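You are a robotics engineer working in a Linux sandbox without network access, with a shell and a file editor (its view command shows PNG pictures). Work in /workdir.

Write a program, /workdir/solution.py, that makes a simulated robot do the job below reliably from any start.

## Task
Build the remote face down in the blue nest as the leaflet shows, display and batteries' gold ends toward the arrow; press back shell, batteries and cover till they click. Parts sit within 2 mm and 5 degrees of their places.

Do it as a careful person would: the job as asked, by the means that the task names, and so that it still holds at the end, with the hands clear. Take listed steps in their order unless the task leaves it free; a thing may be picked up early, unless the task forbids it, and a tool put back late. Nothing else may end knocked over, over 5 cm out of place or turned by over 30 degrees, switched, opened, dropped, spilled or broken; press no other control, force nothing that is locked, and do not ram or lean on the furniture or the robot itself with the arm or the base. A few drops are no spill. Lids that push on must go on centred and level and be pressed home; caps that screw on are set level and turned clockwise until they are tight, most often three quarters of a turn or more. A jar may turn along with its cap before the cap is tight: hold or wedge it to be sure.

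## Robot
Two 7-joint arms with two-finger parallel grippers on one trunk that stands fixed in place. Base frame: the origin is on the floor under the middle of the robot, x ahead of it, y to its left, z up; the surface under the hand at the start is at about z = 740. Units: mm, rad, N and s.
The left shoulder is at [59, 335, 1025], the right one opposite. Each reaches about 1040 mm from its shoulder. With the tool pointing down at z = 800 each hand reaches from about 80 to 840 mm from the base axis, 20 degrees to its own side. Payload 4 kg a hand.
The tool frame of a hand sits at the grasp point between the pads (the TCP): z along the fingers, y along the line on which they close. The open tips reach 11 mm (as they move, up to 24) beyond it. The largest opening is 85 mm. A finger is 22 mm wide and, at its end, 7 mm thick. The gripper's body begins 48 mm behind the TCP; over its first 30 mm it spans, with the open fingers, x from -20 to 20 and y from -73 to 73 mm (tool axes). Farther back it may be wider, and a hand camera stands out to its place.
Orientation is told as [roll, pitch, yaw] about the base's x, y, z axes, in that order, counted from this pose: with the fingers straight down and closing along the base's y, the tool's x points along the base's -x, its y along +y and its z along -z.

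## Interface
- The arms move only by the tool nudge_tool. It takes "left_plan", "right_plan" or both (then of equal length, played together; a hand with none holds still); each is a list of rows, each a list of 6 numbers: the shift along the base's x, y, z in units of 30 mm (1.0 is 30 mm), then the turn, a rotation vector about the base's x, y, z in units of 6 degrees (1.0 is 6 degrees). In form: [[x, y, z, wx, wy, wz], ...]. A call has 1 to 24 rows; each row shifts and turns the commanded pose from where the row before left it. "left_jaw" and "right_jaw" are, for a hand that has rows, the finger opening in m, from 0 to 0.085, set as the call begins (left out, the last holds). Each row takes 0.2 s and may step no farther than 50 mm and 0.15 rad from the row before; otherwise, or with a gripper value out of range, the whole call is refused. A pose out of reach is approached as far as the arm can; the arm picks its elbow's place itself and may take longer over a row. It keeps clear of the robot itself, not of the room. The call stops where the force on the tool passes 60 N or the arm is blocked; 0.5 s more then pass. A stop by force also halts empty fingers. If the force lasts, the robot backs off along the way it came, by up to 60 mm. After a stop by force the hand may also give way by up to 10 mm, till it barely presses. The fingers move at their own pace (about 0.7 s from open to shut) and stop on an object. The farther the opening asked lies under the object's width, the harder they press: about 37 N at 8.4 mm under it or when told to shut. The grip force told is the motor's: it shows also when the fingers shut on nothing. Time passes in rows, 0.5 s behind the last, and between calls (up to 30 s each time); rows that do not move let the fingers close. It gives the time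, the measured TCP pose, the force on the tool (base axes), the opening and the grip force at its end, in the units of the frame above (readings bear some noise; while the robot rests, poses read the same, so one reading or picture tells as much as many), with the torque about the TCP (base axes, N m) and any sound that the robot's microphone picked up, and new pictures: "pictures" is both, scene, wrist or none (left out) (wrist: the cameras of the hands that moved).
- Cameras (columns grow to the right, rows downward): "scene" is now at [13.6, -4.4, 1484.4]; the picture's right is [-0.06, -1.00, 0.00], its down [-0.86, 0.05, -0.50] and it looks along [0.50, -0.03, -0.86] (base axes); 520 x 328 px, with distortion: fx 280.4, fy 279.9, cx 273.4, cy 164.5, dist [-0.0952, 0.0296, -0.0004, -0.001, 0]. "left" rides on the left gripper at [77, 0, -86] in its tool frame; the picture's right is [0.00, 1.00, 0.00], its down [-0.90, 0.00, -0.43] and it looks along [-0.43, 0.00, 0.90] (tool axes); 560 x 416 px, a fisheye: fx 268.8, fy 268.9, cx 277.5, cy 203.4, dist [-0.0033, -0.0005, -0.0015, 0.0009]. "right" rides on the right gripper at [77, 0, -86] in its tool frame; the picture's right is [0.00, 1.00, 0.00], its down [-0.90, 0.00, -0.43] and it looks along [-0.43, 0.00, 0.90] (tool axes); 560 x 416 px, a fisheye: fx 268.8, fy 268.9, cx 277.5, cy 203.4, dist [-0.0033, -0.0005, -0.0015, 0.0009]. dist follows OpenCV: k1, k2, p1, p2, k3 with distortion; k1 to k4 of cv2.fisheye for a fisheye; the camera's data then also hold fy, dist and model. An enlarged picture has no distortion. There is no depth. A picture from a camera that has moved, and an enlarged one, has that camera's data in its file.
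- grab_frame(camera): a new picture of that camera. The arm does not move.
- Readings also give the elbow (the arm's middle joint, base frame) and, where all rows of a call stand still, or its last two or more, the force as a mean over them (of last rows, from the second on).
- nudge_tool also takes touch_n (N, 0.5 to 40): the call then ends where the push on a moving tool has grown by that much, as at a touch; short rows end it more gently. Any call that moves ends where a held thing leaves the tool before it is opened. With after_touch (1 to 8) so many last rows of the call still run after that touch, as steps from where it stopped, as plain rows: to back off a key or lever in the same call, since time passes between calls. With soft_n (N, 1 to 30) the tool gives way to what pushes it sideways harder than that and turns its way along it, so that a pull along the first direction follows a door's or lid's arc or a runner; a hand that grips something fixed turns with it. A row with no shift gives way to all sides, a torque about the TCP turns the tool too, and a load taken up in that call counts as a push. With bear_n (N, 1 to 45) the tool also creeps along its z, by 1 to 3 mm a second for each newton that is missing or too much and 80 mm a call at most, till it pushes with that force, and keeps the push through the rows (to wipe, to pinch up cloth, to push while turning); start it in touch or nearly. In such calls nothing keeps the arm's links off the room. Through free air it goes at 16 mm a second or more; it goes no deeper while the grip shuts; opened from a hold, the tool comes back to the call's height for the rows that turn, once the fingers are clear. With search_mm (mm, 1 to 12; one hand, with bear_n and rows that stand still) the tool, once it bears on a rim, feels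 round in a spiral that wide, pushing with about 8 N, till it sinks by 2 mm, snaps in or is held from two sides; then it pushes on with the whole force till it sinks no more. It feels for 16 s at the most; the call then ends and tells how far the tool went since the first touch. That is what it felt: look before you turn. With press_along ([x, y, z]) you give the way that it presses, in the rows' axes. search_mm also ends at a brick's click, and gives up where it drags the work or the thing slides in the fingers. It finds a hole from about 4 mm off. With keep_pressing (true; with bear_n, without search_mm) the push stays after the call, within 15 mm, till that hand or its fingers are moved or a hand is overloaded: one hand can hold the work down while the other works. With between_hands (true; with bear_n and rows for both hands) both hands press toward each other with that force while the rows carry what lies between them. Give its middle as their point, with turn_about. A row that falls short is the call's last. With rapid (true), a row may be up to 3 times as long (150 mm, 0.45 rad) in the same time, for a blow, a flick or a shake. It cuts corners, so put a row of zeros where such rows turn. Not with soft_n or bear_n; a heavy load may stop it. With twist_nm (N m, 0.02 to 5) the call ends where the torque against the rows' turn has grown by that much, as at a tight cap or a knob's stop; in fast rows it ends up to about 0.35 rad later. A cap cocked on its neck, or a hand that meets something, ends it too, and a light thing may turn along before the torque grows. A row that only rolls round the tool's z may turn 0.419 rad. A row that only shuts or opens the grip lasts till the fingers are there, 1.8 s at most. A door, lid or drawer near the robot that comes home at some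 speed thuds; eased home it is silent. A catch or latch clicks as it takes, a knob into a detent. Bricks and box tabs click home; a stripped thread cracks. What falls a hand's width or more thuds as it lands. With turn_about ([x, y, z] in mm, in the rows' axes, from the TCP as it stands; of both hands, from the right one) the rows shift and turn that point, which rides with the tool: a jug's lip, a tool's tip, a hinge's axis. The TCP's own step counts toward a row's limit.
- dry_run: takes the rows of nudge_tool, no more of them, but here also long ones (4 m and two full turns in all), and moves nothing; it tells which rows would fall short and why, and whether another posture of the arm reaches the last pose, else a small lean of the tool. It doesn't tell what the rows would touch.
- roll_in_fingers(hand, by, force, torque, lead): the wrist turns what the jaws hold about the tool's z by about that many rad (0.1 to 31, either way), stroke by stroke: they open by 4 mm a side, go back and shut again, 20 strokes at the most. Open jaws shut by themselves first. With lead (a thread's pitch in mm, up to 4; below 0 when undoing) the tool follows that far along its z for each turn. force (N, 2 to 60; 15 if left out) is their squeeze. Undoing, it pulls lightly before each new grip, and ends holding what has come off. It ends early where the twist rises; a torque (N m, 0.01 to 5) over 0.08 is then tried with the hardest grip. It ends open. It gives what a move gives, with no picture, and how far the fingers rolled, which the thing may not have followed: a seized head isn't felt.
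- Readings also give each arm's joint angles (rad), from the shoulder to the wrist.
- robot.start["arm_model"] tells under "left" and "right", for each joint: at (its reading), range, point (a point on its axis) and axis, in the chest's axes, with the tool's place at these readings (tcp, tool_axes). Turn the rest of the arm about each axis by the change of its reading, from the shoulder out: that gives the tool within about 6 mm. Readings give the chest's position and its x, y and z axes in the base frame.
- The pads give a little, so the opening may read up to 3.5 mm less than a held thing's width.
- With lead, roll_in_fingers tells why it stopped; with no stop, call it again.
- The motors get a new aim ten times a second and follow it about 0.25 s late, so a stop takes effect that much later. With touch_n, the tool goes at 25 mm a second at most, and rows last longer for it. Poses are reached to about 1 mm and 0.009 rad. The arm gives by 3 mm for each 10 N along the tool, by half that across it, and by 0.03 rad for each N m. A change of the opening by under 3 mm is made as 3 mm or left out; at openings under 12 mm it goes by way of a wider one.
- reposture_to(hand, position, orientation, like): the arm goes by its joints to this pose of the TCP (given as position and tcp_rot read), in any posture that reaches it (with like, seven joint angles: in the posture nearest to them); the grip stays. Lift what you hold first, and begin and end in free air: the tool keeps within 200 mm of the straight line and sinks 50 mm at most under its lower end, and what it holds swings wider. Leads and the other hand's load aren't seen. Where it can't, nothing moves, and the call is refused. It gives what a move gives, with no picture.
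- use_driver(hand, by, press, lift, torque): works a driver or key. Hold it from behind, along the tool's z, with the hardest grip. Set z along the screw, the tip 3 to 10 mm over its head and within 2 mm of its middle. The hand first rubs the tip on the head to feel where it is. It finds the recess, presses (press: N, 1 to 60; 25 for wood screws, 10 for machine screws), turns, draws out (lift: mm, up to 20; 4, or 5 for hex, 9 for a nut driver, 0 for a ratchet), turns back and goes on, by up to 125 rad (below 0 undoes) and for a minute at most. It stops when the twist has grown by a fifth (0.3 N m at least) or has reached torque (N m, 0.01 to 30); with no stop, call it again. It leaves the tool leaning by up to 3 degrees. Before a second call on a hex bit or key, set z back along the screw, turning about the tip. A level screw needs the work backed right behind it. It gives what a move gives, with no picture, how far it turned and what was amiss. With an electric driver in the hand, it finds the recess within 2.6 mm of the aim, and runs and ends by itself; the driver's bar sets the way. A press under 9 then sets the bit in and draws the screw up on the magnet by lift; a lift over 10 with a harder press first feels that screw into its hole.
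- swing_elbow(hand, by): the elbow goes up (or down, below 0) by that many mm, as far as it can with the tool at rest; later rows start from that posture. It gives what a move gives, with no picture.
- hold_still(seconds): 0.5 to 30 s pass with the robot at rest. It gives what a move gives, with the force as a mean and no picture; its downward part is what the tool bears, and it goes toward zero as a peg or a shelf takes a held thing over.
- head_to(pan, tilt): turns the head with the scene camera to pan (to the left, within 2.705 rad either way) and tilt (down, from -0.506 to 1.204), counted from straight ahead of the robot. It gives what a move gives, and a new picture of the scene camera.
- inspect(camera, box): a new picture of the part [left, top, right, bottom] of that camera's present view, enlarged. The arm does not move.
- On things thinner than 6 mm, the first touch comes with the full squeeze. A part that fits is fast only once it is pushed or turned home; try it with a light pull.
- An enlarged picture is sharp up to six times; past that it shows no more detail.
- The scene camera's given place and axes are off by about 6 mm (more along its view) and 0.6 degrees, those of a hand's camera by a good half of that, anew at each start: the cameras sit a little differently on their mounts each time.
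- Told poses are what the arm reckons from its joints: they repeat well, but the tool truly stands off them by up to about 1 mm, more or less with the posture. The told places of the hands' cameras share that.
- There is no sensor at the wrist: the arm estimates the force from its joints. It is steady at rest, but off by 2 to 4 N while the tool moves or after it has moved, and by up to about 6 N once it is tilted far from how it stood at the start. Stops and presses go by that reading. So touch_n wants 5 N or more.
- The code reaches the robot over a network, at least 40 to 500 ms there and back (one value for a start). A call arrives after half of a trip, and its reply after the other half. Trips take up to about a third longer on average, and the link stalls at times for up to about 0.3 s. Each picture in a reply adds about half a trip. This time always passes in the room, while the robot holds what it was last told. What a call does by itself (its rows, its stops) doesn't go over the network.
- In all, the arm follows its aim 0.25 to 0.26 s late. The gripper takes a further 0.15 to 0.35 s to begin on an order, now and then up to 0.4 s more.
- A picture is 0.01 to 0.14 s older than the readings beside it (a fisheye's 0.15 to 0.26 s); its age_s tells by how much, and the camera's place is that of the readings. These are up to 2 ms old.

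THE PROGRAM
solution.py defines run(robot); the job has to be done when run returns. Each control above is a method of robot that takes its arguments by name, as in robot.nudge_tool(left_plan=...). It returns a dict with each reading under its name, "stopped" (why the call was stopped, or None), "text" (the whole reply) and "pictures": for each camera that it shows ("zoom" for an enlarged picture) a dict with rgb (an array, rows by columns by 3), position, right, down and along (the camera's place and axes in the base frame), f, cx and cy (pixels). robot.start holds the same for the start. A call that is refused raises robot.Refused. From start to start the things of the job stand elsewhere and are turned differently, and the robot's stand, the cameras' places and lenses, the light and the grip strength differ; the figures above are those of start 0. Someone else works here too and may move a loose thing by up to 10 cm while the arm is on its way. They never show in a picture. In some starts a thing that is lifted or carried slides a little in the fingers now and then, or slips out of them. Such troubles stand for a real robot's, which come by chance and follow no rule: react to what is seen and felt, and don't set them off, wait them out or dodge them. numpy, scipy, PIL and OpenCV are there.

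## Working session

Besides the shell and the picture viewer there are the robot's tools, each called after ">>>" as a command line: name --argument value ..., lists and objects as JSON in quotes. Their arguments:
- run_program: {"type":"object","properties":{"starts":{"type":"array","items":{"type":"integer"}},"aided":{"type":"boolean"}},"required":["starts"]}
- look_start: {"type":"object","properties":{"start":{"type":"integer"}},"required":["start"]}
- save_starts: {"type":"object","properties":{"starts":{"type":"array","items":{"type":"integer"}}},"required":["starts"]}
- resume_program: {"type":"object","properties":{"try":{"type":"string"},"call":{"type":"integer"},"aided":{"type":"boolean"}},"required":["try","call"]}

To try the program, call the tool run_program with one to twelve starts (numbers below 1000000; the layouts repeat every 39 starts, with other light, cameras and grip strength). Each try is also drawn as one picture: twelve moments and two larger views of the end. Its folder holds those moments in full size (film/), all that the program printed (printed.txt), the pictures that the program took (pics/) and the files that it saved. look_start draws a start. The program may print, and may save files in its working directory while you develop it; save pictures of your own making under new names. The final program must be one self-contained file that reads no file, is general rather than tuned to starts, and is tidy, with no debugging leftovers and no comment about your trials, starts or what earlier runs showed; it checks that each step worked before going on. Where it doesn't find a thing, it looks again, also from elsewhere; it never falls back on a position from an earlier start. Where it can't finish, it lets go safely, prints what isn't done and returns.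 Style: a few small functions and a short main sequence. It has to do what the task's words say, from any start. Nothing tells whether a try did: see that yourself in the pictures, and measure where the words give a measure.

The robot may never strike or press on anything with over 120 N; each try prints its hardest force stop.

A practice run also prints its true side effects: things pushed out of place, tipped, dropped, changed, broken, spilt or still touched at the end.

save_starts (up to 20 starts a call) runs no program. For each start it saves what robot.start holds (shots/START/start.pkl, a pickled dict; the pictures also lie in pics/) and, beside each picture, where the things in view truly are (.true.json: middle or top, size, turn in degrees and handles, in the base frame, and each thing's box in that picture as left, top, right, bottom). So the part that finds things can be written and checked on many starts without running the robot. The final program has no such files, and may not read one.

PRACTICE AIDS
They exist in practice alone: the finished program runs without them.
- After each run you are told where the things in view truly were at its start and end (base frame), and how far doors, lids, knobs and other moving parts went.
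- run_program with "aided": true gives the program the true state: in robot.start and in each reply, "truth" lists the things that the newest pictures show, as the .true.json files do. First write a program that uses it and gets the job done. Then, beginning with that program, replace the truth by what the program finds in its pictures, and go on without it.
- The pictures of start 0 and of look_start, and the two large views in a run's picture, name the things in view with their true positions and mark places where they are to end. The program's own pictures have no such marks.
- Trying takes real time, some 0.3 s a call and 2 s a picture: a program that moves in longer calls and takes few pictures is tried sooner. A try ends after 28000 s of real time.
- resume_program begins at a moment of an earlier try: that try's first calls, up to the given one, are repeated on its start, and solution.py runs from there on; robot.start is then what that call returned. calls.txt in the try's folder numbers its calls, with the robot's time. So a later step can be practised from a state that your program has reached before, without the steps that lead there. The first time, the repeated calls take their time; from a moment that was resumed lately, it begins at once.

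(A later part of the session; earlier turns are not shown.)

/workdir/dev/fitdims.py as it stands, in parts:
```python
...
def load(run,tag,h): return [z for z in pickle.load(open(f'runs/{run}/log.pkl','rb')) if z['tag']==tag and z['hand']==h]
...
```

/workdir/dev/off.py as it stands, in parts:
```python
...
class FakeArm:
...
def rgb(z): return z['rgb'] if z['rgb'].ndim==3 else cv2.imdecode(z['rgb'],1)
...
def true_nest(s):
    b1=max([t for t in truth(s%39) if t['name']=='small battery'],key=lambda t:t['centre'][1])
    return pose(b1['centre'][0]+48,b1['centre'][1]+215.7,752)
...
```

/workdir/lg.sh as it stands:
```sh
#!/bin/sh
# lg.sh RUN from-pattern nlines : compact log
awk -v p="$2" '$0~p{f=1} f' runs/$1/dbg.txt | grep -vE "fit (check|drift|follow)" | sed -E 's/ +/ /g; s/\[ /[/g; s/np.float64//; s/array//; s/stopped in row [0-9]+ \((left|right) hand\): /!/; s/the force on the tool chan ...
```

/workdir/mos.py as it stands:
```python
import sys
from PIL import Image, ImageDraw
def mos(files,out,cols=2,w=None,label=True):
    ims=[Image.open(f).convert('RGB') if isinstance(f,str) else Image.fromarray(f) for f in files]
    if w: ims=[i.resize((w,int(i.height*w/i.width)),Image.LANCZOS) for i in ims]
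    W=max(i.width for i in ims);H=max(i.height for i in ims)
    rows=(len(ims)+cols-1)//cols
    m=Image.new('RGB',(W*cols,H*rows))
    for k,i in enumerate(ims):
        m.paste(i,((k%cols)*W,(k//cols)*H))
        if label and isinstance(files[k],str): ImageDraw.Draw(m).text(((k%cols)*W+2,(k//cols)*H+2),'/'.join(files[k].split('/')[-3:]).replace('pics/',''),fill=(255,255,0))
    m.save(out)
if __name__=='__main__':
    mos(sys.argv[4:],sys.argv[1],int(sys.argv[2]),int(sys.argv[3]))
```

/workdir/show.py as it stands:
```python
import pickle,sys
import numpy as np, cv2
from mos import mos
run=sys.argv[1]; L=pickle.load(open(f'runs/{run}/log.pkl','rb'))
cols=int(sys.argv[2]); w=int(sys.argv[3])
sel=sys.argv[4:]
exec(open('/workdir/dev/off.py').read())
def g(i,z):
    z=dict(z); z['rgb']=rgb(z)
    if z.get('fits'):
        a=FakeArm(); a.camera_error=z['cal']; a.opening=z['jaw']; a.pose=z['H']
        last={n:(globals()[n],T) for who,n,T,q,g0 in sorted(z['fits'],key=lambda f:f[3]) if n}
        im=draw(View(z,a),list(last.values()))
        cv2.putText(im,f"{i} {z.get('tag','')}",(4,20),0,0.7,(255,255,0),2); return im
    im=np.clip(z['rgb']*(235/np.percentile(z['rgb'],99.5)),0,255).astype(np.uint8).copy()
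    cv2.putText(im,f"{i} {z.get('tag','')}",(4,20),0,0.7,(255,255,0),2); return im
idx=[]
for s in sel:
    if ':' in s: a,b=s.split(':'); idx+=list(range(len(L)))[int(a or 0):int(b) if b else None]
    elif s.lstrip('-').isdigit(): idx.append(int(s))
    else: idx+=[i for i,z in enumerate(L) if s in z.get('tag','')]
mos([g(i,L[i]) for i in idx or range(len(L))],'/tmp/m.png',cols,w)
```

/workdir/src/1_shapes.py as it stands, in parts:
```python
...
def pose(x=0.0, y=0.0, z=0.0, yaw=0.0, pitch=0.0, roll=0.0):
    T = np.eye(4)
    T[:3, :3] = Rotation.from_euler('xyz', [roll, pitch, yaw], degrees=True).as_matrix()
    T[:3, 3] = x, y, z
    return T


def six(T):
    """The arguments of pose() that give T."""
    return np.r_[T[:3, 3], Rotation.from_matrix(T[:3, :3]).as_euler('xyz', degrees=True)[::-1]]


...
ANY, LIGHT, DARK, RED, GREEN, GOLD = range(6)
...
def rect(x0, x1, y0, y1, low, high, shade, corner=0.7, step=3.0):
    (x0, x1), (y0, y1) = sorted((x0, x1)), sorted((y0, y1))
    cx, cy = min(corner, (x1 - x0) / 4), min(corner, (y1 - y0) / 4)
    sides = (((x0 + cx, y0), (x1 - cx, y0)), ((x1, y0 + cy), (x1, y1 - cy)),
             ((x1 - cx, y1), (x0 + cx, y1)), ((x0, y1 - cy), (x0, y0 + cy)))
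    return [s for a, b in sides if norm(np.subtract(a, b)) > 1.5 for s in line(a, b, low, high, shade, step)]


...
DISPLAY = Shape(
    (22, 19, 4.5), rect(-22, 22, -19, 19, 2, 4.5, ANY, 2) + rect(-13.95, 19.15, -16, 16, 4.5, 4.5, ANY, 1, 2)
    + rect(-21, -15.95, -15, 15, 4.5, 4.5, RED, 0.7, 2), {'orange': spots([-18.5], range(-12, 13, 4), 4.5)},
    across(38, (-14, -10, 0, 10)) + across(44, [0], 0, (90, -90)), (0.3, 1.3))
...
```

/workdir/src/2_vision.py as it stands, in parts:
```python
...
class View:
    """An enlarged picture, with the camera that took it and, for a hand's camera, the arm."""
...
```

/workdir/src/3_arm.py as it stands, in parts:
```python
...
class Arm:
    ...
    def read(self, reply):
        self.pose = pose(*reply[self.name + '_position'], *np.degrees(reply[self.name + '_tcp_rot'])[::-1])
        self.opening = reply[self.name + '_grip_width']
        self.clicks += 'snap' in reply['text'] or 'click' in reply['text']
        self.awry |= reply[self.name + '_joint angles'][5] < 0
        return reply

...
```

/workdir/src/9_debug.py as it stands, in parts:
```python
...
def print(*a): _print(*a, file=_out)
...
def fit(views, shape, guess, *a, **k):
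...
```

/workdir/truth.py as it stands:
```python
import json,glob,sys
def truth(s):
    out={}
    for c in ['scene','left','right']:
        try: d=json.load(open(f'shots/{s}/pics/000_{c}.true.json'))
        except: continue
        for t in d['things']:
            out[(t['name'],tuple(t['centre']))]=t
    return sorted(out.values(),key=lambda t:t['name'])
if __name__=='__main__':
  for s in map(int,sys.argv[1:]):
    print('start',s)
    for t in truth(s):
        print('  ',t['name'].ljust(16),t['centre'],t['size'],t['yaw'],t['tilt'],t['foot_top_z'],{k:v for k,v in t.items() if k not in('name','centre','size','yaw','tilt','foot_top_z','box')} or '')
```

View /workdir/runs/037_start3/film.png

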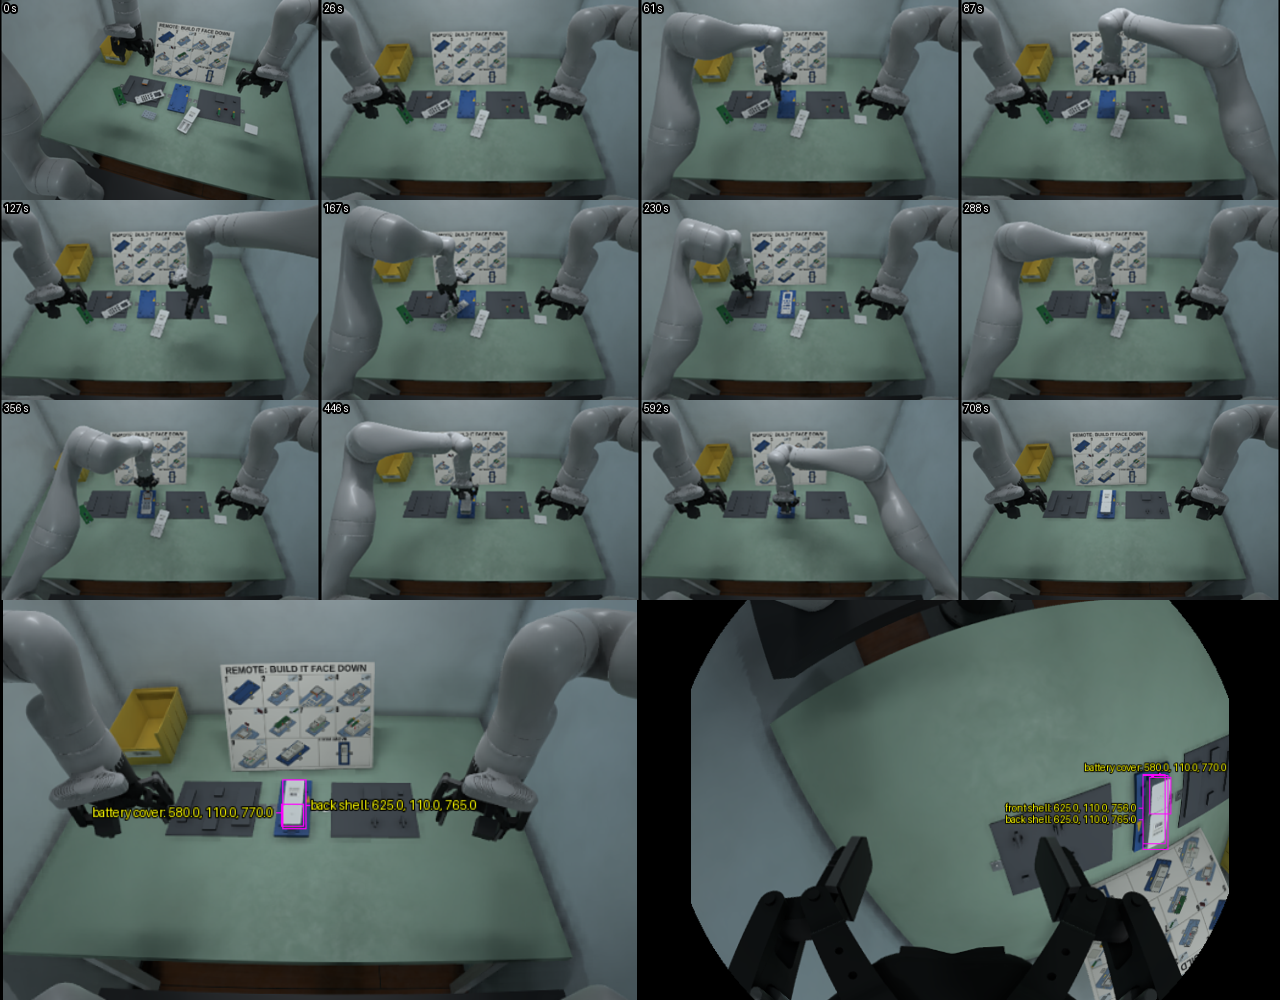

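```bash
cd /workdir; ./lg.sh 037_start5 "^nest" 60 170; tail -n2 runs/037_start*/dbg.txt | grep cpu | cut -c1-40
```

```text
nest [675.02 -90.51 752. -0.15 0. 0. ] leaflet [172.1 -83.8 -10.5 9.1 0. 0. ] [([1.22, 3.59, 1.87, 0.25, -0.3 , -0.47]), array([-0.59, 1.62, 3.55, -0.12, -0.13, 0.33])]
 front shell FRONT [-43.2 420.3 -12.2 171.4 0.7 1.8]
 display DISPLAY [50.1 213. -1.9 -1.8 6.3 -2.7]
 keypad KEYPAD [8.7 1.2 2. -53.4 -0.9 -1.4]
 infrared window WINDOW [25. -266. -7.8 175.6 0.3 -0.5]
 circuit board BOARD [-49. 237.9 -2.3 -30.7 -4.1 -7.1]
 back shell BACK [-187. 20.1 -12.7 113.4 1.2 0.2]
 first battery BATTERY [-48. -215.8 5.7 0.4 -0.1 -0. ]
 second battery BATTERY [-47.3 -290.4 4.2 -1.7 -1.6 -0.1]
 battery cover COVER [29.4 -187. -0.5 137.2 7.4 9. ]
locate front shell 
 => front shell FRONT [-43.9 421.9 -12.7 171.5 -0.2 0.1] 
locate keypad 
 => keypad KEYPAD [10.7 2.3 0.1 -53.1 0. 0.2] off [23.7 2.3 1. -53.1 0. 0.2]
set_aside keypad 
 pick keypad ('right', ([0., 0., 23., 180., 0., 0.]), 42.5, (-0.1))
 fit pick KEYPAD [22] q1.00 [10.5 3. 0.1 -52.7 -0. 0.2] d [-0.7 0.2 -0. 0.4 -0. -0. ]
 mv r t144 [10.5 2.3 21.7 127.3 0.1 -0.2] miss [0. -0.6 -0.7] F [0.8, 2.2, 1.5] w 48.1 0.1 
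 mv r t146 [10.6 2.3 22.5 127.3 0.2 -0.2] miss F [0.8, 2.2, 2.8] w 41.6 7.8 
 mv r t155 [-185.2 160.4 10.6 -179.9 0.2 -0.1] miss [-0.4 0.4 3.2] F [0.7, 1.4, 1.6] w 41.6 8.0 !touch
 mv r t156 [-185.2 160.4 10.6 -179.9 0.2 -0.1] miss F [0.8, 1.8, 0.9] w 47.7 0.0 
locate front shell 
 => front shell FRONT [-44.1 421.7 -13.2 171.6 -0.2 0.1] 
pick front shell ('left', ([26.1, 0. , 23.4, 0. , -12. , -0. ]), 50.6, (10.4))
 fit pick FRONT [25] q0.99 [-44. 421.3 -13.2 171.5 -0.1 0.1] d [-0.2 0.4 -0.1 -0. 0. 0. ]
 mv l t180 [-69.5 424.6 10.1 171.2 -11.9 0.4] miss [0.3 -0.5 0.6] F [0.6, -0.4, 0.8] w 56.5 0.1 
 mv l t182 [-69.8 424.9 11.1 171.2 -12.1 0.1] miss F [-0.1, 0.4, 2.3] w 50.4 17.9 
insert 
 fit measure_grip FRONT [26] q0.90 [0.4 0.7 25.6 -0.4 -0.2 0.1] d [0.7 0.2 0.5 -0.7 -0.1 -0. ]
 fit measure_grip FRONT [26] q0.90 [0.3 0.7 25.8 -0.4 -0.1 0.1] d [0.6 0.2 0.7 -0.8 0. -0. ]
 fit measure_grip FRONT [27] q0.93 [0.4 -0.5 10.6 -0.4 -0.1 0.2] d [-0. 0.1 -0.1 0. 0.1 0. ]
 fit measure_grip FRONT [27] q0.93 [0.4 -0.5 10.5 -0.4 -0.1 0.2] d [-0. 0.1 -0.1 0. 0.1 0.1]
 mv l t196 [25.8 -0.4 23.4 0.1 -12.1 -0.3] miss [-0. -0.2 2.9] F [-1.5, 0.2, 4.9] w 50.4 18.0 
 mv l t198 [25.7 -0.3 23.5 0.1 -12.1 -0.3] miss F [0.1, -0.4, 1.3] w 55.6 0.1 
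locate front shell 
 => front shell FRONT [0.6 0.2 0.1 0.1 0.3 -1.1] off [0.6 0.2 0.1 0.1 0.3 -1.1]
locate display 
 => display DISPLAY [50. 214.7 -0.6 -0.5 0.3 0.1] 
pick display ('left', ([-14. , -0. , 24.5, -0. , -22. , -0. ]), 38, (1.8))
 fit pick DISPLAY [32] q0.95 [50.2 215. -0.6 -0.4 0.3 0.1] d [0.2 0.4 0.1 0.1 -0. -0. ]
 mv l t228 [36.1 214.8 22.4 -0.4 -21.9 0.2] miss [-0.1 -0.3 -0.9] F [-0.2, -0.2, 0.7] w 44.3 0.1 
 mv l t230 [36. 214.7 23.4 -0.4 -22. 0.2] miss F [-0.3, -0.1, 0.3] w 38.0 18.1 
insert 
 fit measure_grip DISPLAY [33] q0.88 [46.3 -0.3 26.5 0.2 -0.4 -0.2] d [-0.1 -0.5 0.2 0.3 -0.5 -0.2]
 fit measure_grip DISPLAY [33] q0.88 [45.9 -0.3 26.7 0.2 -0.3 -0.3] d [-0.5 -0.5 0.5 0.3 -0.4 -0.4]
 fit measure_grip DISPLAY [34] q0.83 [46.5 -0.7 10.5 -0.2 -0. -0.3] d [-0.2 0.2 0.2 -0. -0. -0.1]
 fit measure_grip DISPLAY [34] q0.83 [46.2 -0.7 10.7 -0.3 0.1 -0.4] d [-0.5 0.2 0.4 -0. 0.1 -0.2]
 mv l t238 [33.4 0.7 29.1 -0.5 -21.9 0.7] miss [0.7 0.9 8.2] F [-0.2, 1.4, 1.6] w 38.0 17.8 !touch
 mv l t240 [32.5 2.2 28.8 -0.3 -21.4 0.8] miss F [0.1, 4.1, 1.4] w 43.7 0.5 
locate display 
 => display DISPLAY [45. -0.5 2.1 -0.5 2.1 -6. ] off [-0.8 -0.4 1.4 -0.3 2.1 -6. ]
pick display ('right', ([-0.1, 1.6, 26.5, 90. , -12. , 0. ]), 44, (71.8))
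 fit pick DISPLAY [37] q0.76 [45.1 -1.5 2.2 0.7 2.2 -6. ] d [0.2 -1. -0. 1.2 -0. -0. ]
 mv r t271 [46.5 2.9 27.4 90.3 -6. 2. ] miss [0.5 0.1 -0.3] F [0.1, 1.3, 1.2] w 49.6 0.0 
 mv r t273 [46.5 2.8 28. 90.3 -6. 1.9] miss F [1.7, 1.2, 2.1] w 39.9 0.5 
 mv r t274 [46.2 3.1 27.9 90.3 -6. 1.9] miss F [-1.4, 1.8, 0.8] w 50.0 0.1 
Setback: the grip on the display missed
locate display 
 => display DISPLAY [45.1 -1. 2.7 0. 1.7 -2.6] off [-0.5 -0.7 2. -0. 1.7 -2.6]
pick display ('right', ([-14.1, -0.1, 26.4, 180. , 22. , 0. ]), 38, (31.3))
cpu 32 MB 429 pictures 89 done ['front s
cpu 39 MB 425 pictures 98 done ['front s
cpu 34 MB 431 pictures 63 done ['front s
cpu 33 MB 429 pictures 92 done ['front s
cpu 27 MB 429 pictures 53 done []
cpu 180 MB 805 pictures 290 done ['front
```

```bash
cd /workdir && python crop.py 037_start5 3 420 80 DISPLAY 34 35 36 37 38 39; grep -n "follow_shell\|drift" runs/037_start5/dbg.txt | head -12 | cut -c1-150; ./lg.sh 037_start5 "grip on the display missed" 45 150 | grep -v measure_grip
```

```text
23:      fit drift NEST [20, 21] q0.85 [-0.2  0.5 -0.5  0.4 -0.1  0.1] d [-0.2  0.5 -0.5  0.4 -0.1  0.1]
43:      fit drift NEST [26] q0.84 [ 0.3 -0.3 -0.4 -0.4 -0.  -0. ] d [ 0.3 -0.3 -0.4 -0.4 -0.  -0. ]
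46:      fit drift NEST [27] q0.76 [ 0.3 -0.2 -0.4 -0.4 -0.   0. ] d [ 0.3 -0.2 -0.4 -0.4 -0.   0. ]
52:      fit drift NEST [28, 29] q0.71 [ 0.1 -0.5 -0.7 -0.5 -0.1  0. ] d [ 0.1 -0.5 -0.7 -0.5 -0.1  0. ]
71:      fit drift NEST [33] q0.90 [ 0.2 -0.5 -1.  -0.2  0.   0. ] d [ 0.2 -0.5 -1.  -0.2  0.   0. ]
74:      fit drift NEST [34] q0.79 [ 0.3 -0.4 -0.5 -0.2  0.   0. ] d [ 0.3 -0.4 -0.5 -0.2  0.   0. ]
78:      fit drift NEST [35, 36] q0.74 [ 0.3 -0.5 -0.8 -0.5 -0.1  0. ] d [ 0.3 -0.5 -0.8 -0.5 -0.1  0. ]
79:      fit follow_shell RIM [35, 36] q0.87 [ 0.6 -0.4 -0.8 -0.7 -0.1  0. ] d [-0.4 -0.1 -0.  -0.3  0.  -0. ]
82:      fit drift NEST [35, 36] q0.74 [ 0.3 -0.5 -0.8 -0.5 -0.1  0. ] d [ 0.3 -0.5 -0.8 -0.5 -0.1  0. ]
91:      fit drift NEST [38, 39] q0.94 [-0.4  0.9 -0.3  0.4 -0.1  0.1] d [-0.4  0.9 -0.3  0.4 -0.1  0.1]
92:      fit follow_shell RIM [38, 39] q0.98 [-0.3  0.5 -0.4  0.4 -0.1  0.1] d [-0.2 -0.4 -0.1  0.3  0.   0. ]
95:      fit drift NEST [38, 39] q0.94 [-0.4  0.9 -0.3  0.4 -0.1  0.1] d [-0.4  0.9 -0.3  0.4 -0.1  0.1]
Setback: the grip on the display missed
locate display 
 => display DISPLAY [45.1 -1. 2.7 0. 1.7 -2.6] off [-0.5 -0.7 2. -0. 1.7 -2.6]
pick display ('right', ([-14.1, -0.1, 26.4, 180. , 22. , 0. ]), 38, (31.3))
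 fit pick DISPLAY [40] q0.93 [45.5 -0.3 2.6 0.8 1.7 -2.6] d [0.4 0.7 -0.1 0.8 -0. 0. ]
 mv r t290 [32.4 0.6 29.4 -178.4 20.5 2.3] miss [0.2 0. 0.7] F [0.9, 1.0, 1.8] w 44.1 0.0 
 mv r t292 [32.3 1.8 29.9 -178.6 20.6 2.2] miss F [0.8, 4.4, 2.3] w 34.4 1.4 
 mv r t294 [32.4 0.4 28.6 -178.3 20.5 2.9] miss F [0.8, -0.2, 0.6] w 44.3 0.0 
Setback: the grip on the display missed
locate display 
 => display DISPLAY [44.7 -0.6 3.5 -0.1 3.1 -3.4] off [-0.8 -0.4 2.8 -0.1 3.1 -3.4]
pick display ('right', ([-14.1, -0.1, 25.6, 0. , -22. , -0. ]), 38, (11.7))
 fit pick DISPLAY [43] q0.60 [42.3 0.8 3.5 0.4 3.1 -3.4] d [-2.3 1.4 -0. 0.5 -0. 0. ]
 mv r t312 [30.1 2.9 29.4 1.8 -18.8 -3.2] miss [0.5 0.7 0.3] F [0.4, 2.4, 2.3] w 44.1 0.4 
 mv r t314 [30.1 2.7 30.3 1.8 -18.9 -3.1] miss F [-0.4, 2.6, 2.5] w 34.4 0.4 
 mv r t316 [30. 1.9 28.7 1.8 -18.8 -3.5] miss F [-0.5, -0.5, -0.1] w 44.3 0.0 
Setback: the grip on the display missed
locate display 
 => display DISPLAY [44.7 -0.6 3.5 -0.1 3.1 -3.4] off [-0.8 -0.4 2.8 -0.1 3.1 -3.4]
Setback: the front shell has left the nest
locate front shell 
 => front shell FRONT [-0.4 2.4 2. 0.6 -0. 4.1] off [-0.4 2.6 2. 0.6 -0. 4.1]
locate display 
 => display DISPLAY [45.7 2.6 1.9 0.6 -0.7 3.9] off [0.2 2.8 1.2 0.6 -0.7 3.9]
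untangle front shell 
 set_aside front shell 
 pick front shell ('right', ([0. , 0. , 21.3, 0. , 0. , -0. ]), 50.6, (-0.1))
 fit pick FRONT [50] q0.85 [-0.8 3.3 2. 1.1 -0. 4.1] d [-0.4 0.8 -0.1 0.5 0.1 0. ]
 mv r t337 [-0.5 1.4 21.8 1.1 0.3 4.5] miss [0.2 -0.3 -0.7] F [-0.5, 1.7, 1.2] w 56.5 0.0 
 mv r t339 [-0.4 1.5 23.3 1.2 0.2 4.5] miss F [-0.5, -0.8, 3.4] w 50.4 17.9 
 mv r t346 [-219.5 -154.5 9.3 0.4 0.2 0.4] miss [-0.2 0.7 2.9] F [0.1, 1.8, 2.2] w 50.4 17.8 !touch
 mv r t348 [-219.5 -154.5 9.3 0.4 0.2 0.4] miss F [0.8, 1.7, 1.1] w 55.6 0.0 
Giving up: the display is wedged in the front shell
Not in place: front shell, display, keypad, infrared window, circuit board, back shell, first battery, second battery, battery cover
cpu 27 MB 429 pictures 53 done []
```

View /tmp/m.png

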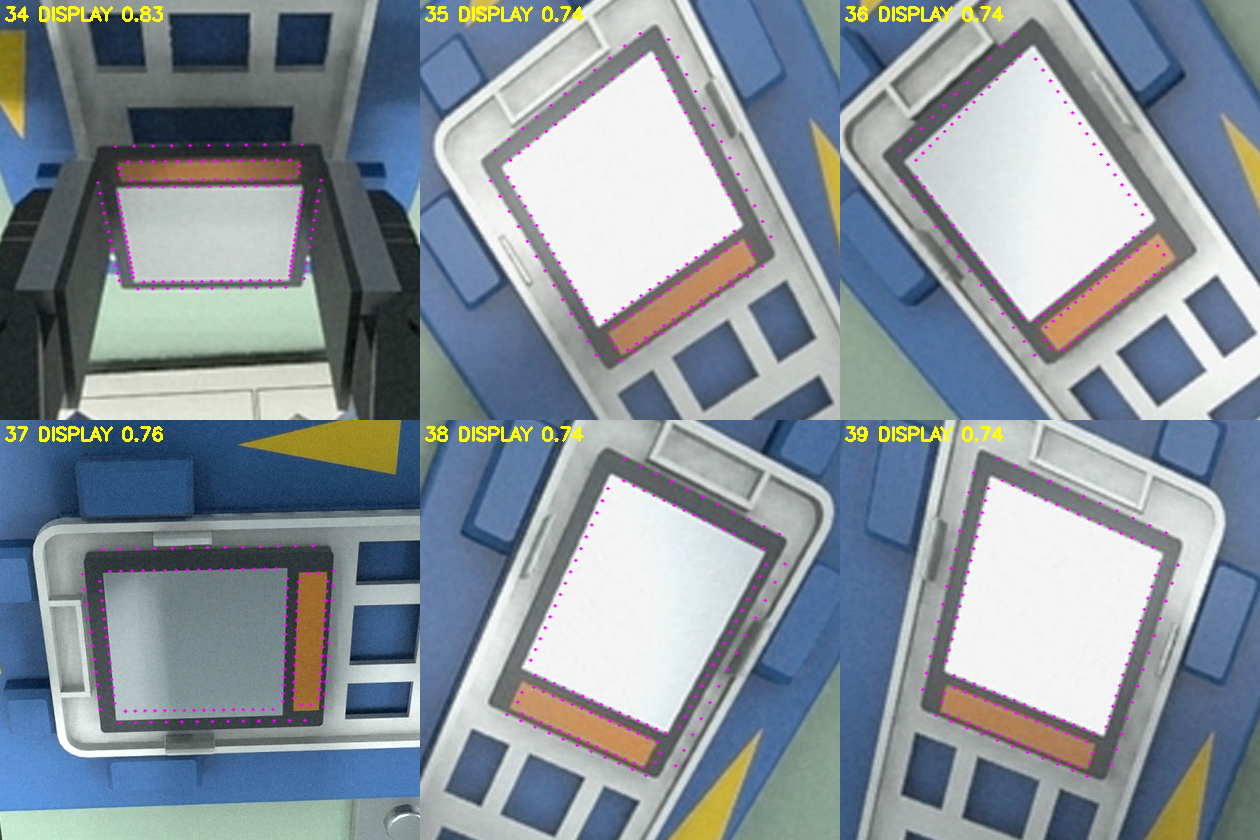

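```bash
cd /workdir && ./lg.sh 037_start9 "locate keypad" 40 170 | grep -v measure_grip; echo ======; ./lg.sh 037_start25 "stand_up" 60 150 | grep -v measure_grip
```

```text
locate keypad 
 => keypad KEYPAD [-41.1 412.2 -12.2 173.1 -0.1 0.2] 
pick keypad ('left', ([0., 0., 23., -0., 0., 0.]), 42.5, (-0.4))
 fit pick KEYPAD [37] q0.10 [-40.9 412.5 -12.2 173.5 -0.1 0.2] d [-0.2 -0.3 -0. 0.4 0. -0. ]
Setback: the keypad has moved
locate keypad 
 survey 
 survey 
Setback: the keypad was not found
locate keypad 
 survey 
 survey 
Setback: the keypad was not found
locate keypad 
 survey 
 survey 
Setback: the keypad was not found
locate keypad 
 survey 
 survey 
Setback: the keypad was not found
locate keypad 
 survey 
 survey 
Setback: the keypad was not found
locate keypad 
 survey 
 survey 
Setback: the keypad was not found
locate keypad 
 survey 
 survey 
Setback: the keypad was not found
locate keypad 
 survey 
 survey 
Setback: the keypad was not found
locate keypad 
 survey 
 survey 
======
stand_up infrared window 
 set_aside infrared window 
 pick infrared window ('right', ([-3.9, -0. , 25.7, 180. , -12. , 0. ]), 18, (0.7))
 fit pick FALLEN_WINDOW [59] q1.00 [36.3 -281.2 -7.5 -3.1 -0.1 0.7] d [-0. 0.6 -0. -0.3 -0. -0. ]
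 mv r t415 [32.4 -281. 17.9 177.1 -11.9 -1. ] miss [0.1 0.3 0.4] F [1.1, -1.4, 2.5] w 23.9 0.3 
 mv r t417 [32.4 -281. 18.1 177.1 -11.8 -1.1] miss F [0.6, -1.0, 3.4] w 18.1 20.9 
 mv r t426 [-258.8 -11.5 14.2 -179.7 -12. -0.3] miss [0.1 -0.2 3.6] F [0.8, -0.2, 1.1] w 18.1 20.9 !touch
 mv r t428 [-258.8 -11.4 14.2 -179.7 -12. -0.3] miss F [0.7, -0.1, 0.9] w 23.2 0.1 
locate infrared window 
 => infrared window FALLEN_WINDOW [-255.4 -11.7 -11.8 -0.6 -1. -1. ] 
stand_up infrared window 
 pick infrared window ('right', ([-19.3, -0. , 18.4, 180. , 68. , 0. ]), 18, (15.7))
 mv r t442 [-254.6 -68.4 157.1 -137. -0.1 0.1] miss [0.2 -0.2 0.2] F [0.9, 0.1, -0.1] w 85.3 0.0 
 reposture right [400. -270. 1020. -10. 0. 0.] [-0.302, 0.157, -0.541, 1.801, 0.082, 1.206, 2.705] None
 reposture right [400. 0. 898. -178. 69. 3.] [1.131, 0.845, -0.394, 2.21, -1.442, -1.475, 0.192] None
 fit pick FALLEN_WINDOW [62] q1.00 [-255.2 -11.1 -11.8 -0.6 -1. -1. ] d [0.2 0.5 -0. 0.1 0. -0. ]
 mv r t467 [-274.8 -10.3 7.6 -177.8 68.6 2.8] miss [0.1 0.3 2.1] F [0.3, 0.5, 6.4] w 24.4 0.4 
 mv r t469 [-274.8 -10. 7.6 -178.2 68.7 2.5] miss F [-0.9, 1.4, 5.3] w 18.1 21.0 
 mv r t477 [-249.5 14.7 151.4 -177.7 69.3 3.2] miss [0.1 0.2 -0.6] F [1.3, 1.0, 1.4] w 18.1 20.9 
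Setback: it found no way there; nothing moved
set_aside infrared window 
 mv r t485 [-249.5 14.8 244.2 -177.7 69.3 3.2] miss [0.1 0.3 0.3] F [0.1, 0.7, 0.9] w 18.1 21.4 
Setback: it found no way there; nothing moved
set_aside infrared window 
 mv r t492 [-250.1 14.5 335.7 -177.7 69.3 3.2] miss [-0.5 0. -0.2] F [0.6, 0.8, -0.4] w 18.1 21.1 
Setback: it found no way there; nothing moved
set_aside infrared window 
 mv r t500 [-249.6 14.3 427.6 -177.7 69.3 3.2] miss [-0.1 -0.1 -0.1] F [1.4, 0.3, -0.3] w 18.1 20.8 
Setback: it found no way there; nothing moved
set_aside infrared window 
 mv r t508 [-250. 13.9 519.6 -177.7 69.3 3.3] miss [-0.4 -0.6 0.1] F [0.8, 0.1, 0.1] w 18.1 21.0 
Setback: it found no way there; nothing moved
set_aside infrared window 
 mv r t515 [-249.9 14.4 612. -177.5 69.2 3.3] miss [-0.4 -0. 0.6] F [1.3, 0.3, -1.1] w 18.1 21.3 
Setback: it found no way there; nothing moved
set_aside infrared window 
 mv r t523 [-249.4 14.5 703.2 -177.5 69.2 3.4] miss [0.2 0.1 -0.3] F [0.5, 1.6, 0.8] w 18.1 20.7 
Setback: it found no way there; nothing moved
set_aside infrared window 
 mv r t531 [-249.2 14.9 795.2 -177.4 69.2 3.4] miss [0.6 0.2 -0.1] F [0.6, 1.1, -0.1] w 18.1 20.9 
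Setback: it found no way there; nothing moved
set_aside infrared window 
 mv r t534 [-249.3 14. 799.1 -177.4 69.3 3.3] miss [0. -0.4 -8.3] F [0.5, 1.2, 1.7] w 18.1 20.9 
 mv r t535 [-250.1 12.9 801.1 -177.4 69.5 3.2] miss [-0.9 -1.2 -78. ] F [0.5, 2.0, 0.9] w 18.1 21.8 
Setback: it found no way there; nothing moved
Setback: the right arm did not get through: None
set_aside infrared window 
 mv r t540 [-250.1 12.9 803.4 -177. 69.8 3.3] miss [-0.1 -0.1 -9.5] F [1.5, 2.0, 1.5] w 18.1 21.2 
 mv r t541 [-250.2 12.3 805.4 -177. 70. 3.1] miss [-1.1 -1.6 -78. ] F [1.0, 1.5, 1.9] w 18.1 21.6 
Setback: it found no way there; nothing moved
Setback: the right arm did not get through: None
set_aside infrared window 
 mv r t546 [-250. 11.3 807.9 -176.9 70.3 3. ] miss [0.1 -1. -9.5] F [0.4, 2.2, 0.4] w 18.1 21.3 
 mv r t547 [-250. 10. 810. -176.9 70.5 3. ] miss [-1.8 -3. -77.9] F [1.0, 1.3, 1.1] w 18.1 21.1 
Setback: it found no way there; nothing moved
Giving up: the infrared window would not go in
Setback: the right arm did not get through: None
 mv r t644 [-249.6 10.5 10.2 -177.4 70.2 2.1] miss [0.4 0.4 6.4] F [0.4, 0.2, 4.6] w 18.1 20.6 !touch
 mv r t646 [-250.4 10.4 10. -177.9 70.3 2.1] miss F [0.9, 0.9, 3.5] w 23.2 0.1 
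 mv r t654 [-248.5 12.7 151.6 -178.1 70.6 2.1] miss [-0.8 0.1 -0.4] F [0.9, 0.2, -0.5] w 23.2 0.0 
```

```bash
cd /workdir && python show.py 037_start9 3 420 37 40 41 42 43 50; sed -n '/has moved/,+25p' runs/037_start9/dbg.txt | cut -c1-140 | head -30
```

```text
Setback: the keypad has moved
locate keypad 
      fit check KEYPAD [38, 39] q0.03 [-40.2 412.2 -11.1 172.4   1.6  -2.1] d [-0.9 -0.   1.  -0.7  1.7 -2.2]
      fit check KEYPAD [38, 39] q0.03 [-39.7 411.4 -12.1 174.9   6.2  -3.8] d [-1.5  0.7  0.   1.8  6.3 -3.9]
  survey  
  survey  
Setback: the keypad was not found
locate keypad 
  survey  
      fit drift NEST [66, 67] q0.89 [-0.2 -0.  -0.5  0.1 -0.   0.1] d [-0.2 -0.  -0.5  0.1 -0.   0.1]
      fit follow_shell RIM [66, 67] q0.93 [-0.1  0.1 -0.9  0.1 -0.   0.1] d [-0.3 -0.  -0.3  0.   0.   0. ]
      fit check KEYPAD [66, 67] q0.37 [-11.3   3.2  -5.   -0.   -2.   -4.8] d [0.3 1.  0.8 0.7 0.5 0.4]
      fit check KEYPAD [66, 67] q0.37 [-11.4   3.2  -5.    0.   -1.9  -4.8] d [0.3 1.  0.7 0.7 0.6 0.4]
      fit check KEYPAD [66, 67] q0.37 [-11.4   3.2  -5.    0.1  -1.9  -4.8] d [-0.1  0.  -0.1  0.1  0.1 -0.1]
      fit check KEYPAD [66, 67] q0.37 [-11.4   3.2  -5.    0.   -1.9  -4.9] d [-0.1  0.  -0.1  0.   0.1 -0.2]
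      fit check KEYPAD [66, 67] q0.41 [-1.  -4.2 -5.2  0.3 -6.3 -1. ] d [-0.3 -0.4 -0.9  0.1  0.5 -1.2]
      fit check KEYPAD [66, 67] q0.41 [-0.9 -4.  -5.   0.2 -6.6 -0.6] d [-0.3 -0.3 -0.7  0.   0.2 -0.8]
  survey  
      fit drift NEST [76, 77] q0.78 [-0.3  0.2 -0.5  0.2 -0.   0. ] d [-0.3  0.2 -0.5  0.2 -0.   0. ]
      fit follow_shell RIM [76, 77] q0.97 [ 0.1  0.4 -0.7  0.1 -0.   0. ] d [ 0.3  0.1 -0.3 -0.  -0.  -0. ]
      fit check KEYPAD [76, 77] q0.39 [-11.1   3.3  -4.3  -0.3  -5.1  -7.3] d [ 1.7  0.6  0.9  0.2 -3.6 -3.6]
      fit check KEYPAD [76, 77] q0.43 [-11.4   3.6  -3.6  -0.5  -2.6  -5.6] d [ 1.4  0.8  1.6  0.2 -1.1 -1.9]
      fit check KEYPAD [76, 77] q0.43 [-11.4  -2.7  -3.7   0.8  -2.6   4.5] d [-0.1  0.   0.1  0.   0.1  0.4]
      fit check KEYPAD [76, 77] q0.44 [-11.4  -2.7  -3.8   0.8  -2.6   4.5] d [-0.1  0.1  0.1  0.   0.1  0.4]
      fit check KEYPAD [76, 77] q0.33 [57.4 -4.  -3.7 -0.5  2.6 -0.8] d [ 0.1  0.  -0.  -0.1  0.1 -0.2]
      fit check KEYPAD [76, 77] q0.33 [57.4 -4.  -3.7 -0.5  2.5 -0.8] d [ 0.   0.  -0.  -0.1  0.  -0.2]
```

View /tmp/m.png

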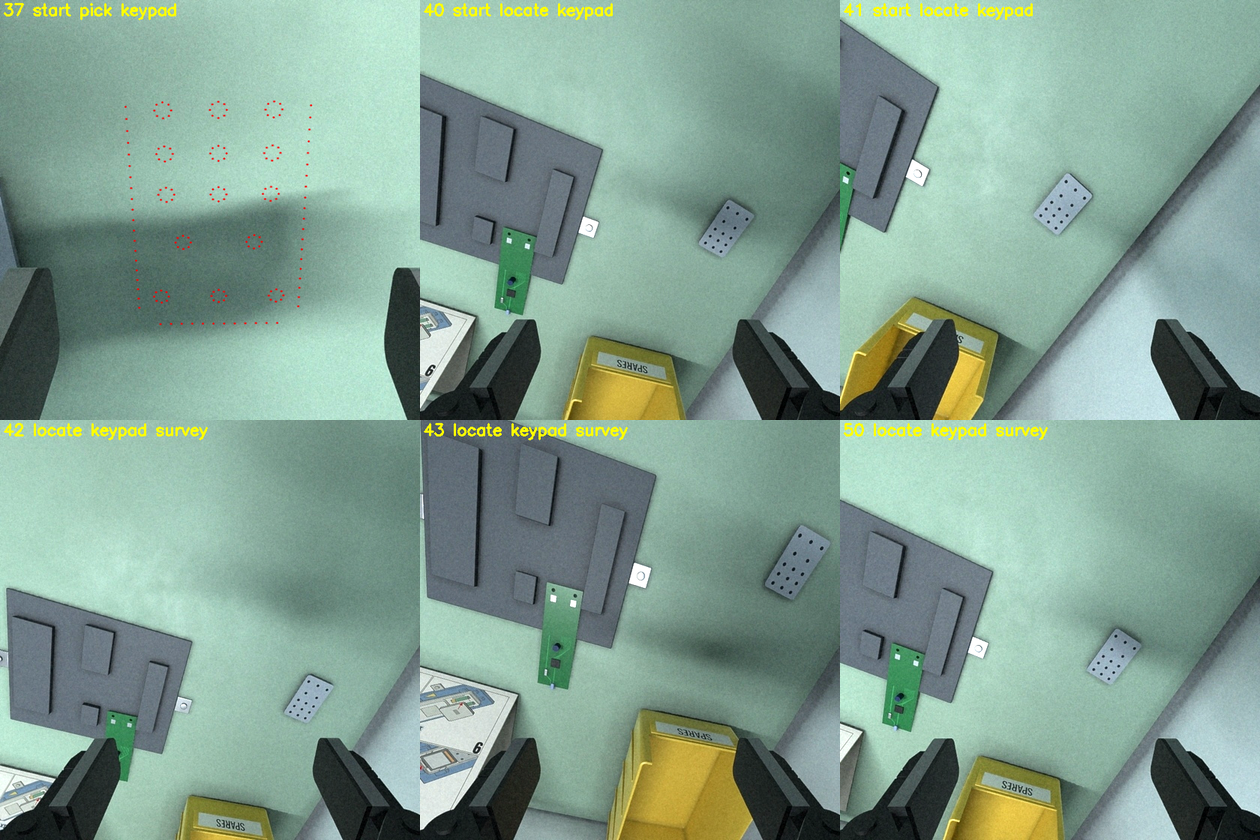

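```bash
cd /workdir && cat > dev/chk.py <<'EOF'
exec(open('/workdir/dev/off.py').read())
def V(z):
    z=dict(z); z['rgb']=rgb(z); a=FakeArm(); a.camera_error=z['cal']; a.opening=z['jaw']; a.pose=z['H']; return View(z,a)
def pairs(run,name=None):
    L=pickle.load(open(f'/workdir/runs/{run}/log.pkl','rb')); i=0
    while i<len(L)-1:
        F=[f for f in L[i]['fits'] if f[0]=='check' and name in (None,f[1])]
        if F: yield i,[V(L[i]),V(L[i+1])],F; i+=1
        i+=1
def nestof(run): return true_nest(int(run.split('start')[1]))
def runs(*pats): return sorted(f.split('/')[-2] for p in pats for f in glob.glob(f'/workdir/runs/{p}/log.pkl'))
def multi(views, shape, guess, doubt):
    tries=[fit(views,shape,guess@pose(x,y),(1.2,.7,.5),doubt) for x,y in product((-1.3,0,1.3),repeat=2)]
    return max(tries+[fit(views,shape,guess,(4,3,2,1.2,.7,.5),doubt)],key=lambda f:f[1])
EOF
cat > /tmp/d.py <<'EOF'
exec(open('/workdir/dev/chk.py').read())
D2=replace(DISPLAY,edges=rect(-22,22,-19,19,2,4.5,DARK,2)+rect(-13.95,19.15,-16,16,4.5,4.5,LIGHT,1,2)+rect(-21,-15.95,-15,15,4.5,4.5,RED,.7,2))
for run in runs('036*','037*'):
    n=nestof(run)
    for i,W,F in pairs(run,'DISPLAY'):
        g=F[0][4]; o=[]; t=time.time()
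        for sh in (DISPLAY,D2):
            T,q=multi(W,sh,g,(5,5,5,8,10,10)); o+=[six(inv(n)@T).round(1),round(q,2)]
        print(run[-7:],i,round(max(f[3] for f in F[:2]),2),*o)
print(time.time()-t)
EOF
python /tmp/d.py | sed -E 's/ +/ /g'
```

```text
_start1 30 0.91 [ 50.1 217.1 0.2 1. -1. 0.3] 0.91 [ 50.1 217.2 0.1 0.9 -0.9 0.4] 0.79
_start1 35 0.89 [45.1 0.2 0.5 0.3 -0.8 0.4] 0.89 [45.1 0.2 0.5 0.3 -0.8 0.4] 0.89
start25 28 0.89 [ 49.6 214.4 0.3 0.1 -0.1 -0.3] 0.9 [ 49.5 214.4 0.3 0.1 0.1 -0.4] 0.84
start25 33 0.88 [45.4 -0.1 -0.2 0.5 -0.7 -0.4] 0.86 [45.4 -0.1 -0.2 0.5 -0.7 -0.4] 0.86
start26 24 0.87 [ 51.5 220. -0.2 -2.6 -1.2 0.6] 0.87 [ 51.5 220. -0.2 -2.7 -1.2 0.8] 0.78
start26 29 0.87 [45.5 0.5 0.6 -0.7 -0.3 0.3] 0.87 [45.5 0.5 0.6 -0.7 -0.3 0.2] 0.87
_start3 25 0.89 [ 54.2 214.9 -0.2 4.2 -0.5 0. ] 0.87 [ 54.1 214.9 -0.2 4.2 -0.2 0.2] 0.75
_start3 30 0.88 [45.3 -0.7 0.3 0.2 -0.8 0.1] 0.88 [45.3 -0.7 0.3 0.2 -0.8 0.1] 0.88
start30 25 0.9 [ 50.1 214.9 0.3 0. -0.2 0.5] 0.9 [ 50.1 214.9 0.3 0. 0.1 0.4] 0.78
start30 30 0.85 [45.8 -0.4 0.4 0.3 0. -0.6] 0.85 [45.8 -0.4 0.4 0.3 0. -0.6] 0.85
_start2 25 0.94 [ 48.4 211.4 0.4 5.5 -0.3 -0.2] 0.94 [ 48.4 211.4 0.4 5.5 -0.1 -0.2] 0.78
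_start2 30 0.92 [46.1 0.7 -0.4 -0.2 -0.9 -0.4] 0.94 [46.1 0.7 -0.4 -0.2 -0.9 -0.4] 0.93
start22 28 0.94 [ 31.7 216.4 -1.1 -11.2 -19.7 4.1] 0.94 [ 31.7 216.4 -1.1 -11.2 -19.6 4.1] 0.81
start22 31 0.9 [-218.8 -110.3 -11.9 0.1 1. -1.2] 0.9 [-218.9 -110.3 -12.1 0.1 1.1 -0.4] 0.92
start22 36 0.96 [46.1 -0.5 1.3 0.8 -0.3 -2.1] 0.95 [46.1 -0.5 1.3 0.8 -0.3 -2.1] 0.95
start25 35 0.87 [ 49.4 214.5 -0.2 -0.2 0.3 0. ] 0.88 [ 49.3 214.5 -0.3 -0.2 0.5 -0.1] 0.78
start25 40 0.85 [47.8 0.9 2. -3.5 -2.3 1.6] 0.85 [47.7 1. 2.2 -3.5 -2.1 2.1] 0.84
start25 43 0.92 [-255.5 94.3 -12.2 0.2 0.7 -0.3] 0.93 [-255.5 94.3 -12.2 0.2 0.7 -0.4] 0.94
start25 48 0.95 [45.4 -0.8 -0.1 -0. -0.6 -0.2] 0.95 [45.4 -0.8 -0.1 -0. -0.6 -0.2] 0.95
_start3 28 0.9 [ 53.9 214.8 -0.2 4.1 -0.6 0.3] 0.91 [ 53.9 214.8 -0.2 4.2 -0.4 0.3] 0.8
_start3 33 0.88 [45.5 -0.6 0.1 -0.3 -0.6 0. ] 0.88 [45.5 -0.6 0.1 -0.3 -0.6 0. ] 0.88
_start5 30 0.67 [ 50.6 214.3 -0.6 -0.7 0.5 0.2] 0.68 [ 50.5 214.3 -0.5 -0.7 1.1 -0.1] 0.6
_start5 35 0.74 [46.4 -1.6 -0.3 -0.9 -1. 0. ] 0.69 [45.4 -1.7 0.9 -0.8 1.1 -5.3] 0.76
_start5 38 0.74 [44.9 0.4 0.5 0.3 -0.7 1.5] 0.85 [44.9 0.4 0.5 0.3 -0.5 1.4] 0.85
_start5 41 0.74 [44.5 -0. 3.5 0.1 3.3 -3.7] 0.76 [44.9 0.8 0.6 0.2 -0.4 1.9] 0.88
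_start5 48 0.66 [42.8 1.6 5.7 0.2 1.7 1.8] 0.62 [45.5 2.9 1.2 0.8 -0.6 3.8] 0.72
_start5 51 0.93 [-174.2 -154.6 -12.1 0.6 -0.7 -0.5] 0.93 [-174.1 -154.7 -12.1 0.6 -1.4 -0.6] 0.91
_start9 25 0.88 [ 25.9 210.9 -3.3 1.8 -17. -0.1] 0.88 [ 25.8 210.9 -3.3 1.8 -16.5 0. ] 0.81
_start9 28 1.0 [-169.8 -10.2 -12.3 -0.1 -0.8 -0.1] 1.0 [-169.8 -10.2 -12.3 -0.1 -0.8 -0.1] 0.91
_start9 33 0.95 [46.1 0.8 0.1 0.3 -0.7 -0.1] 0.95 [46. 0.8 0.1 0.3 -0.7 -0.1] 0.94
0.21458864212036133
```

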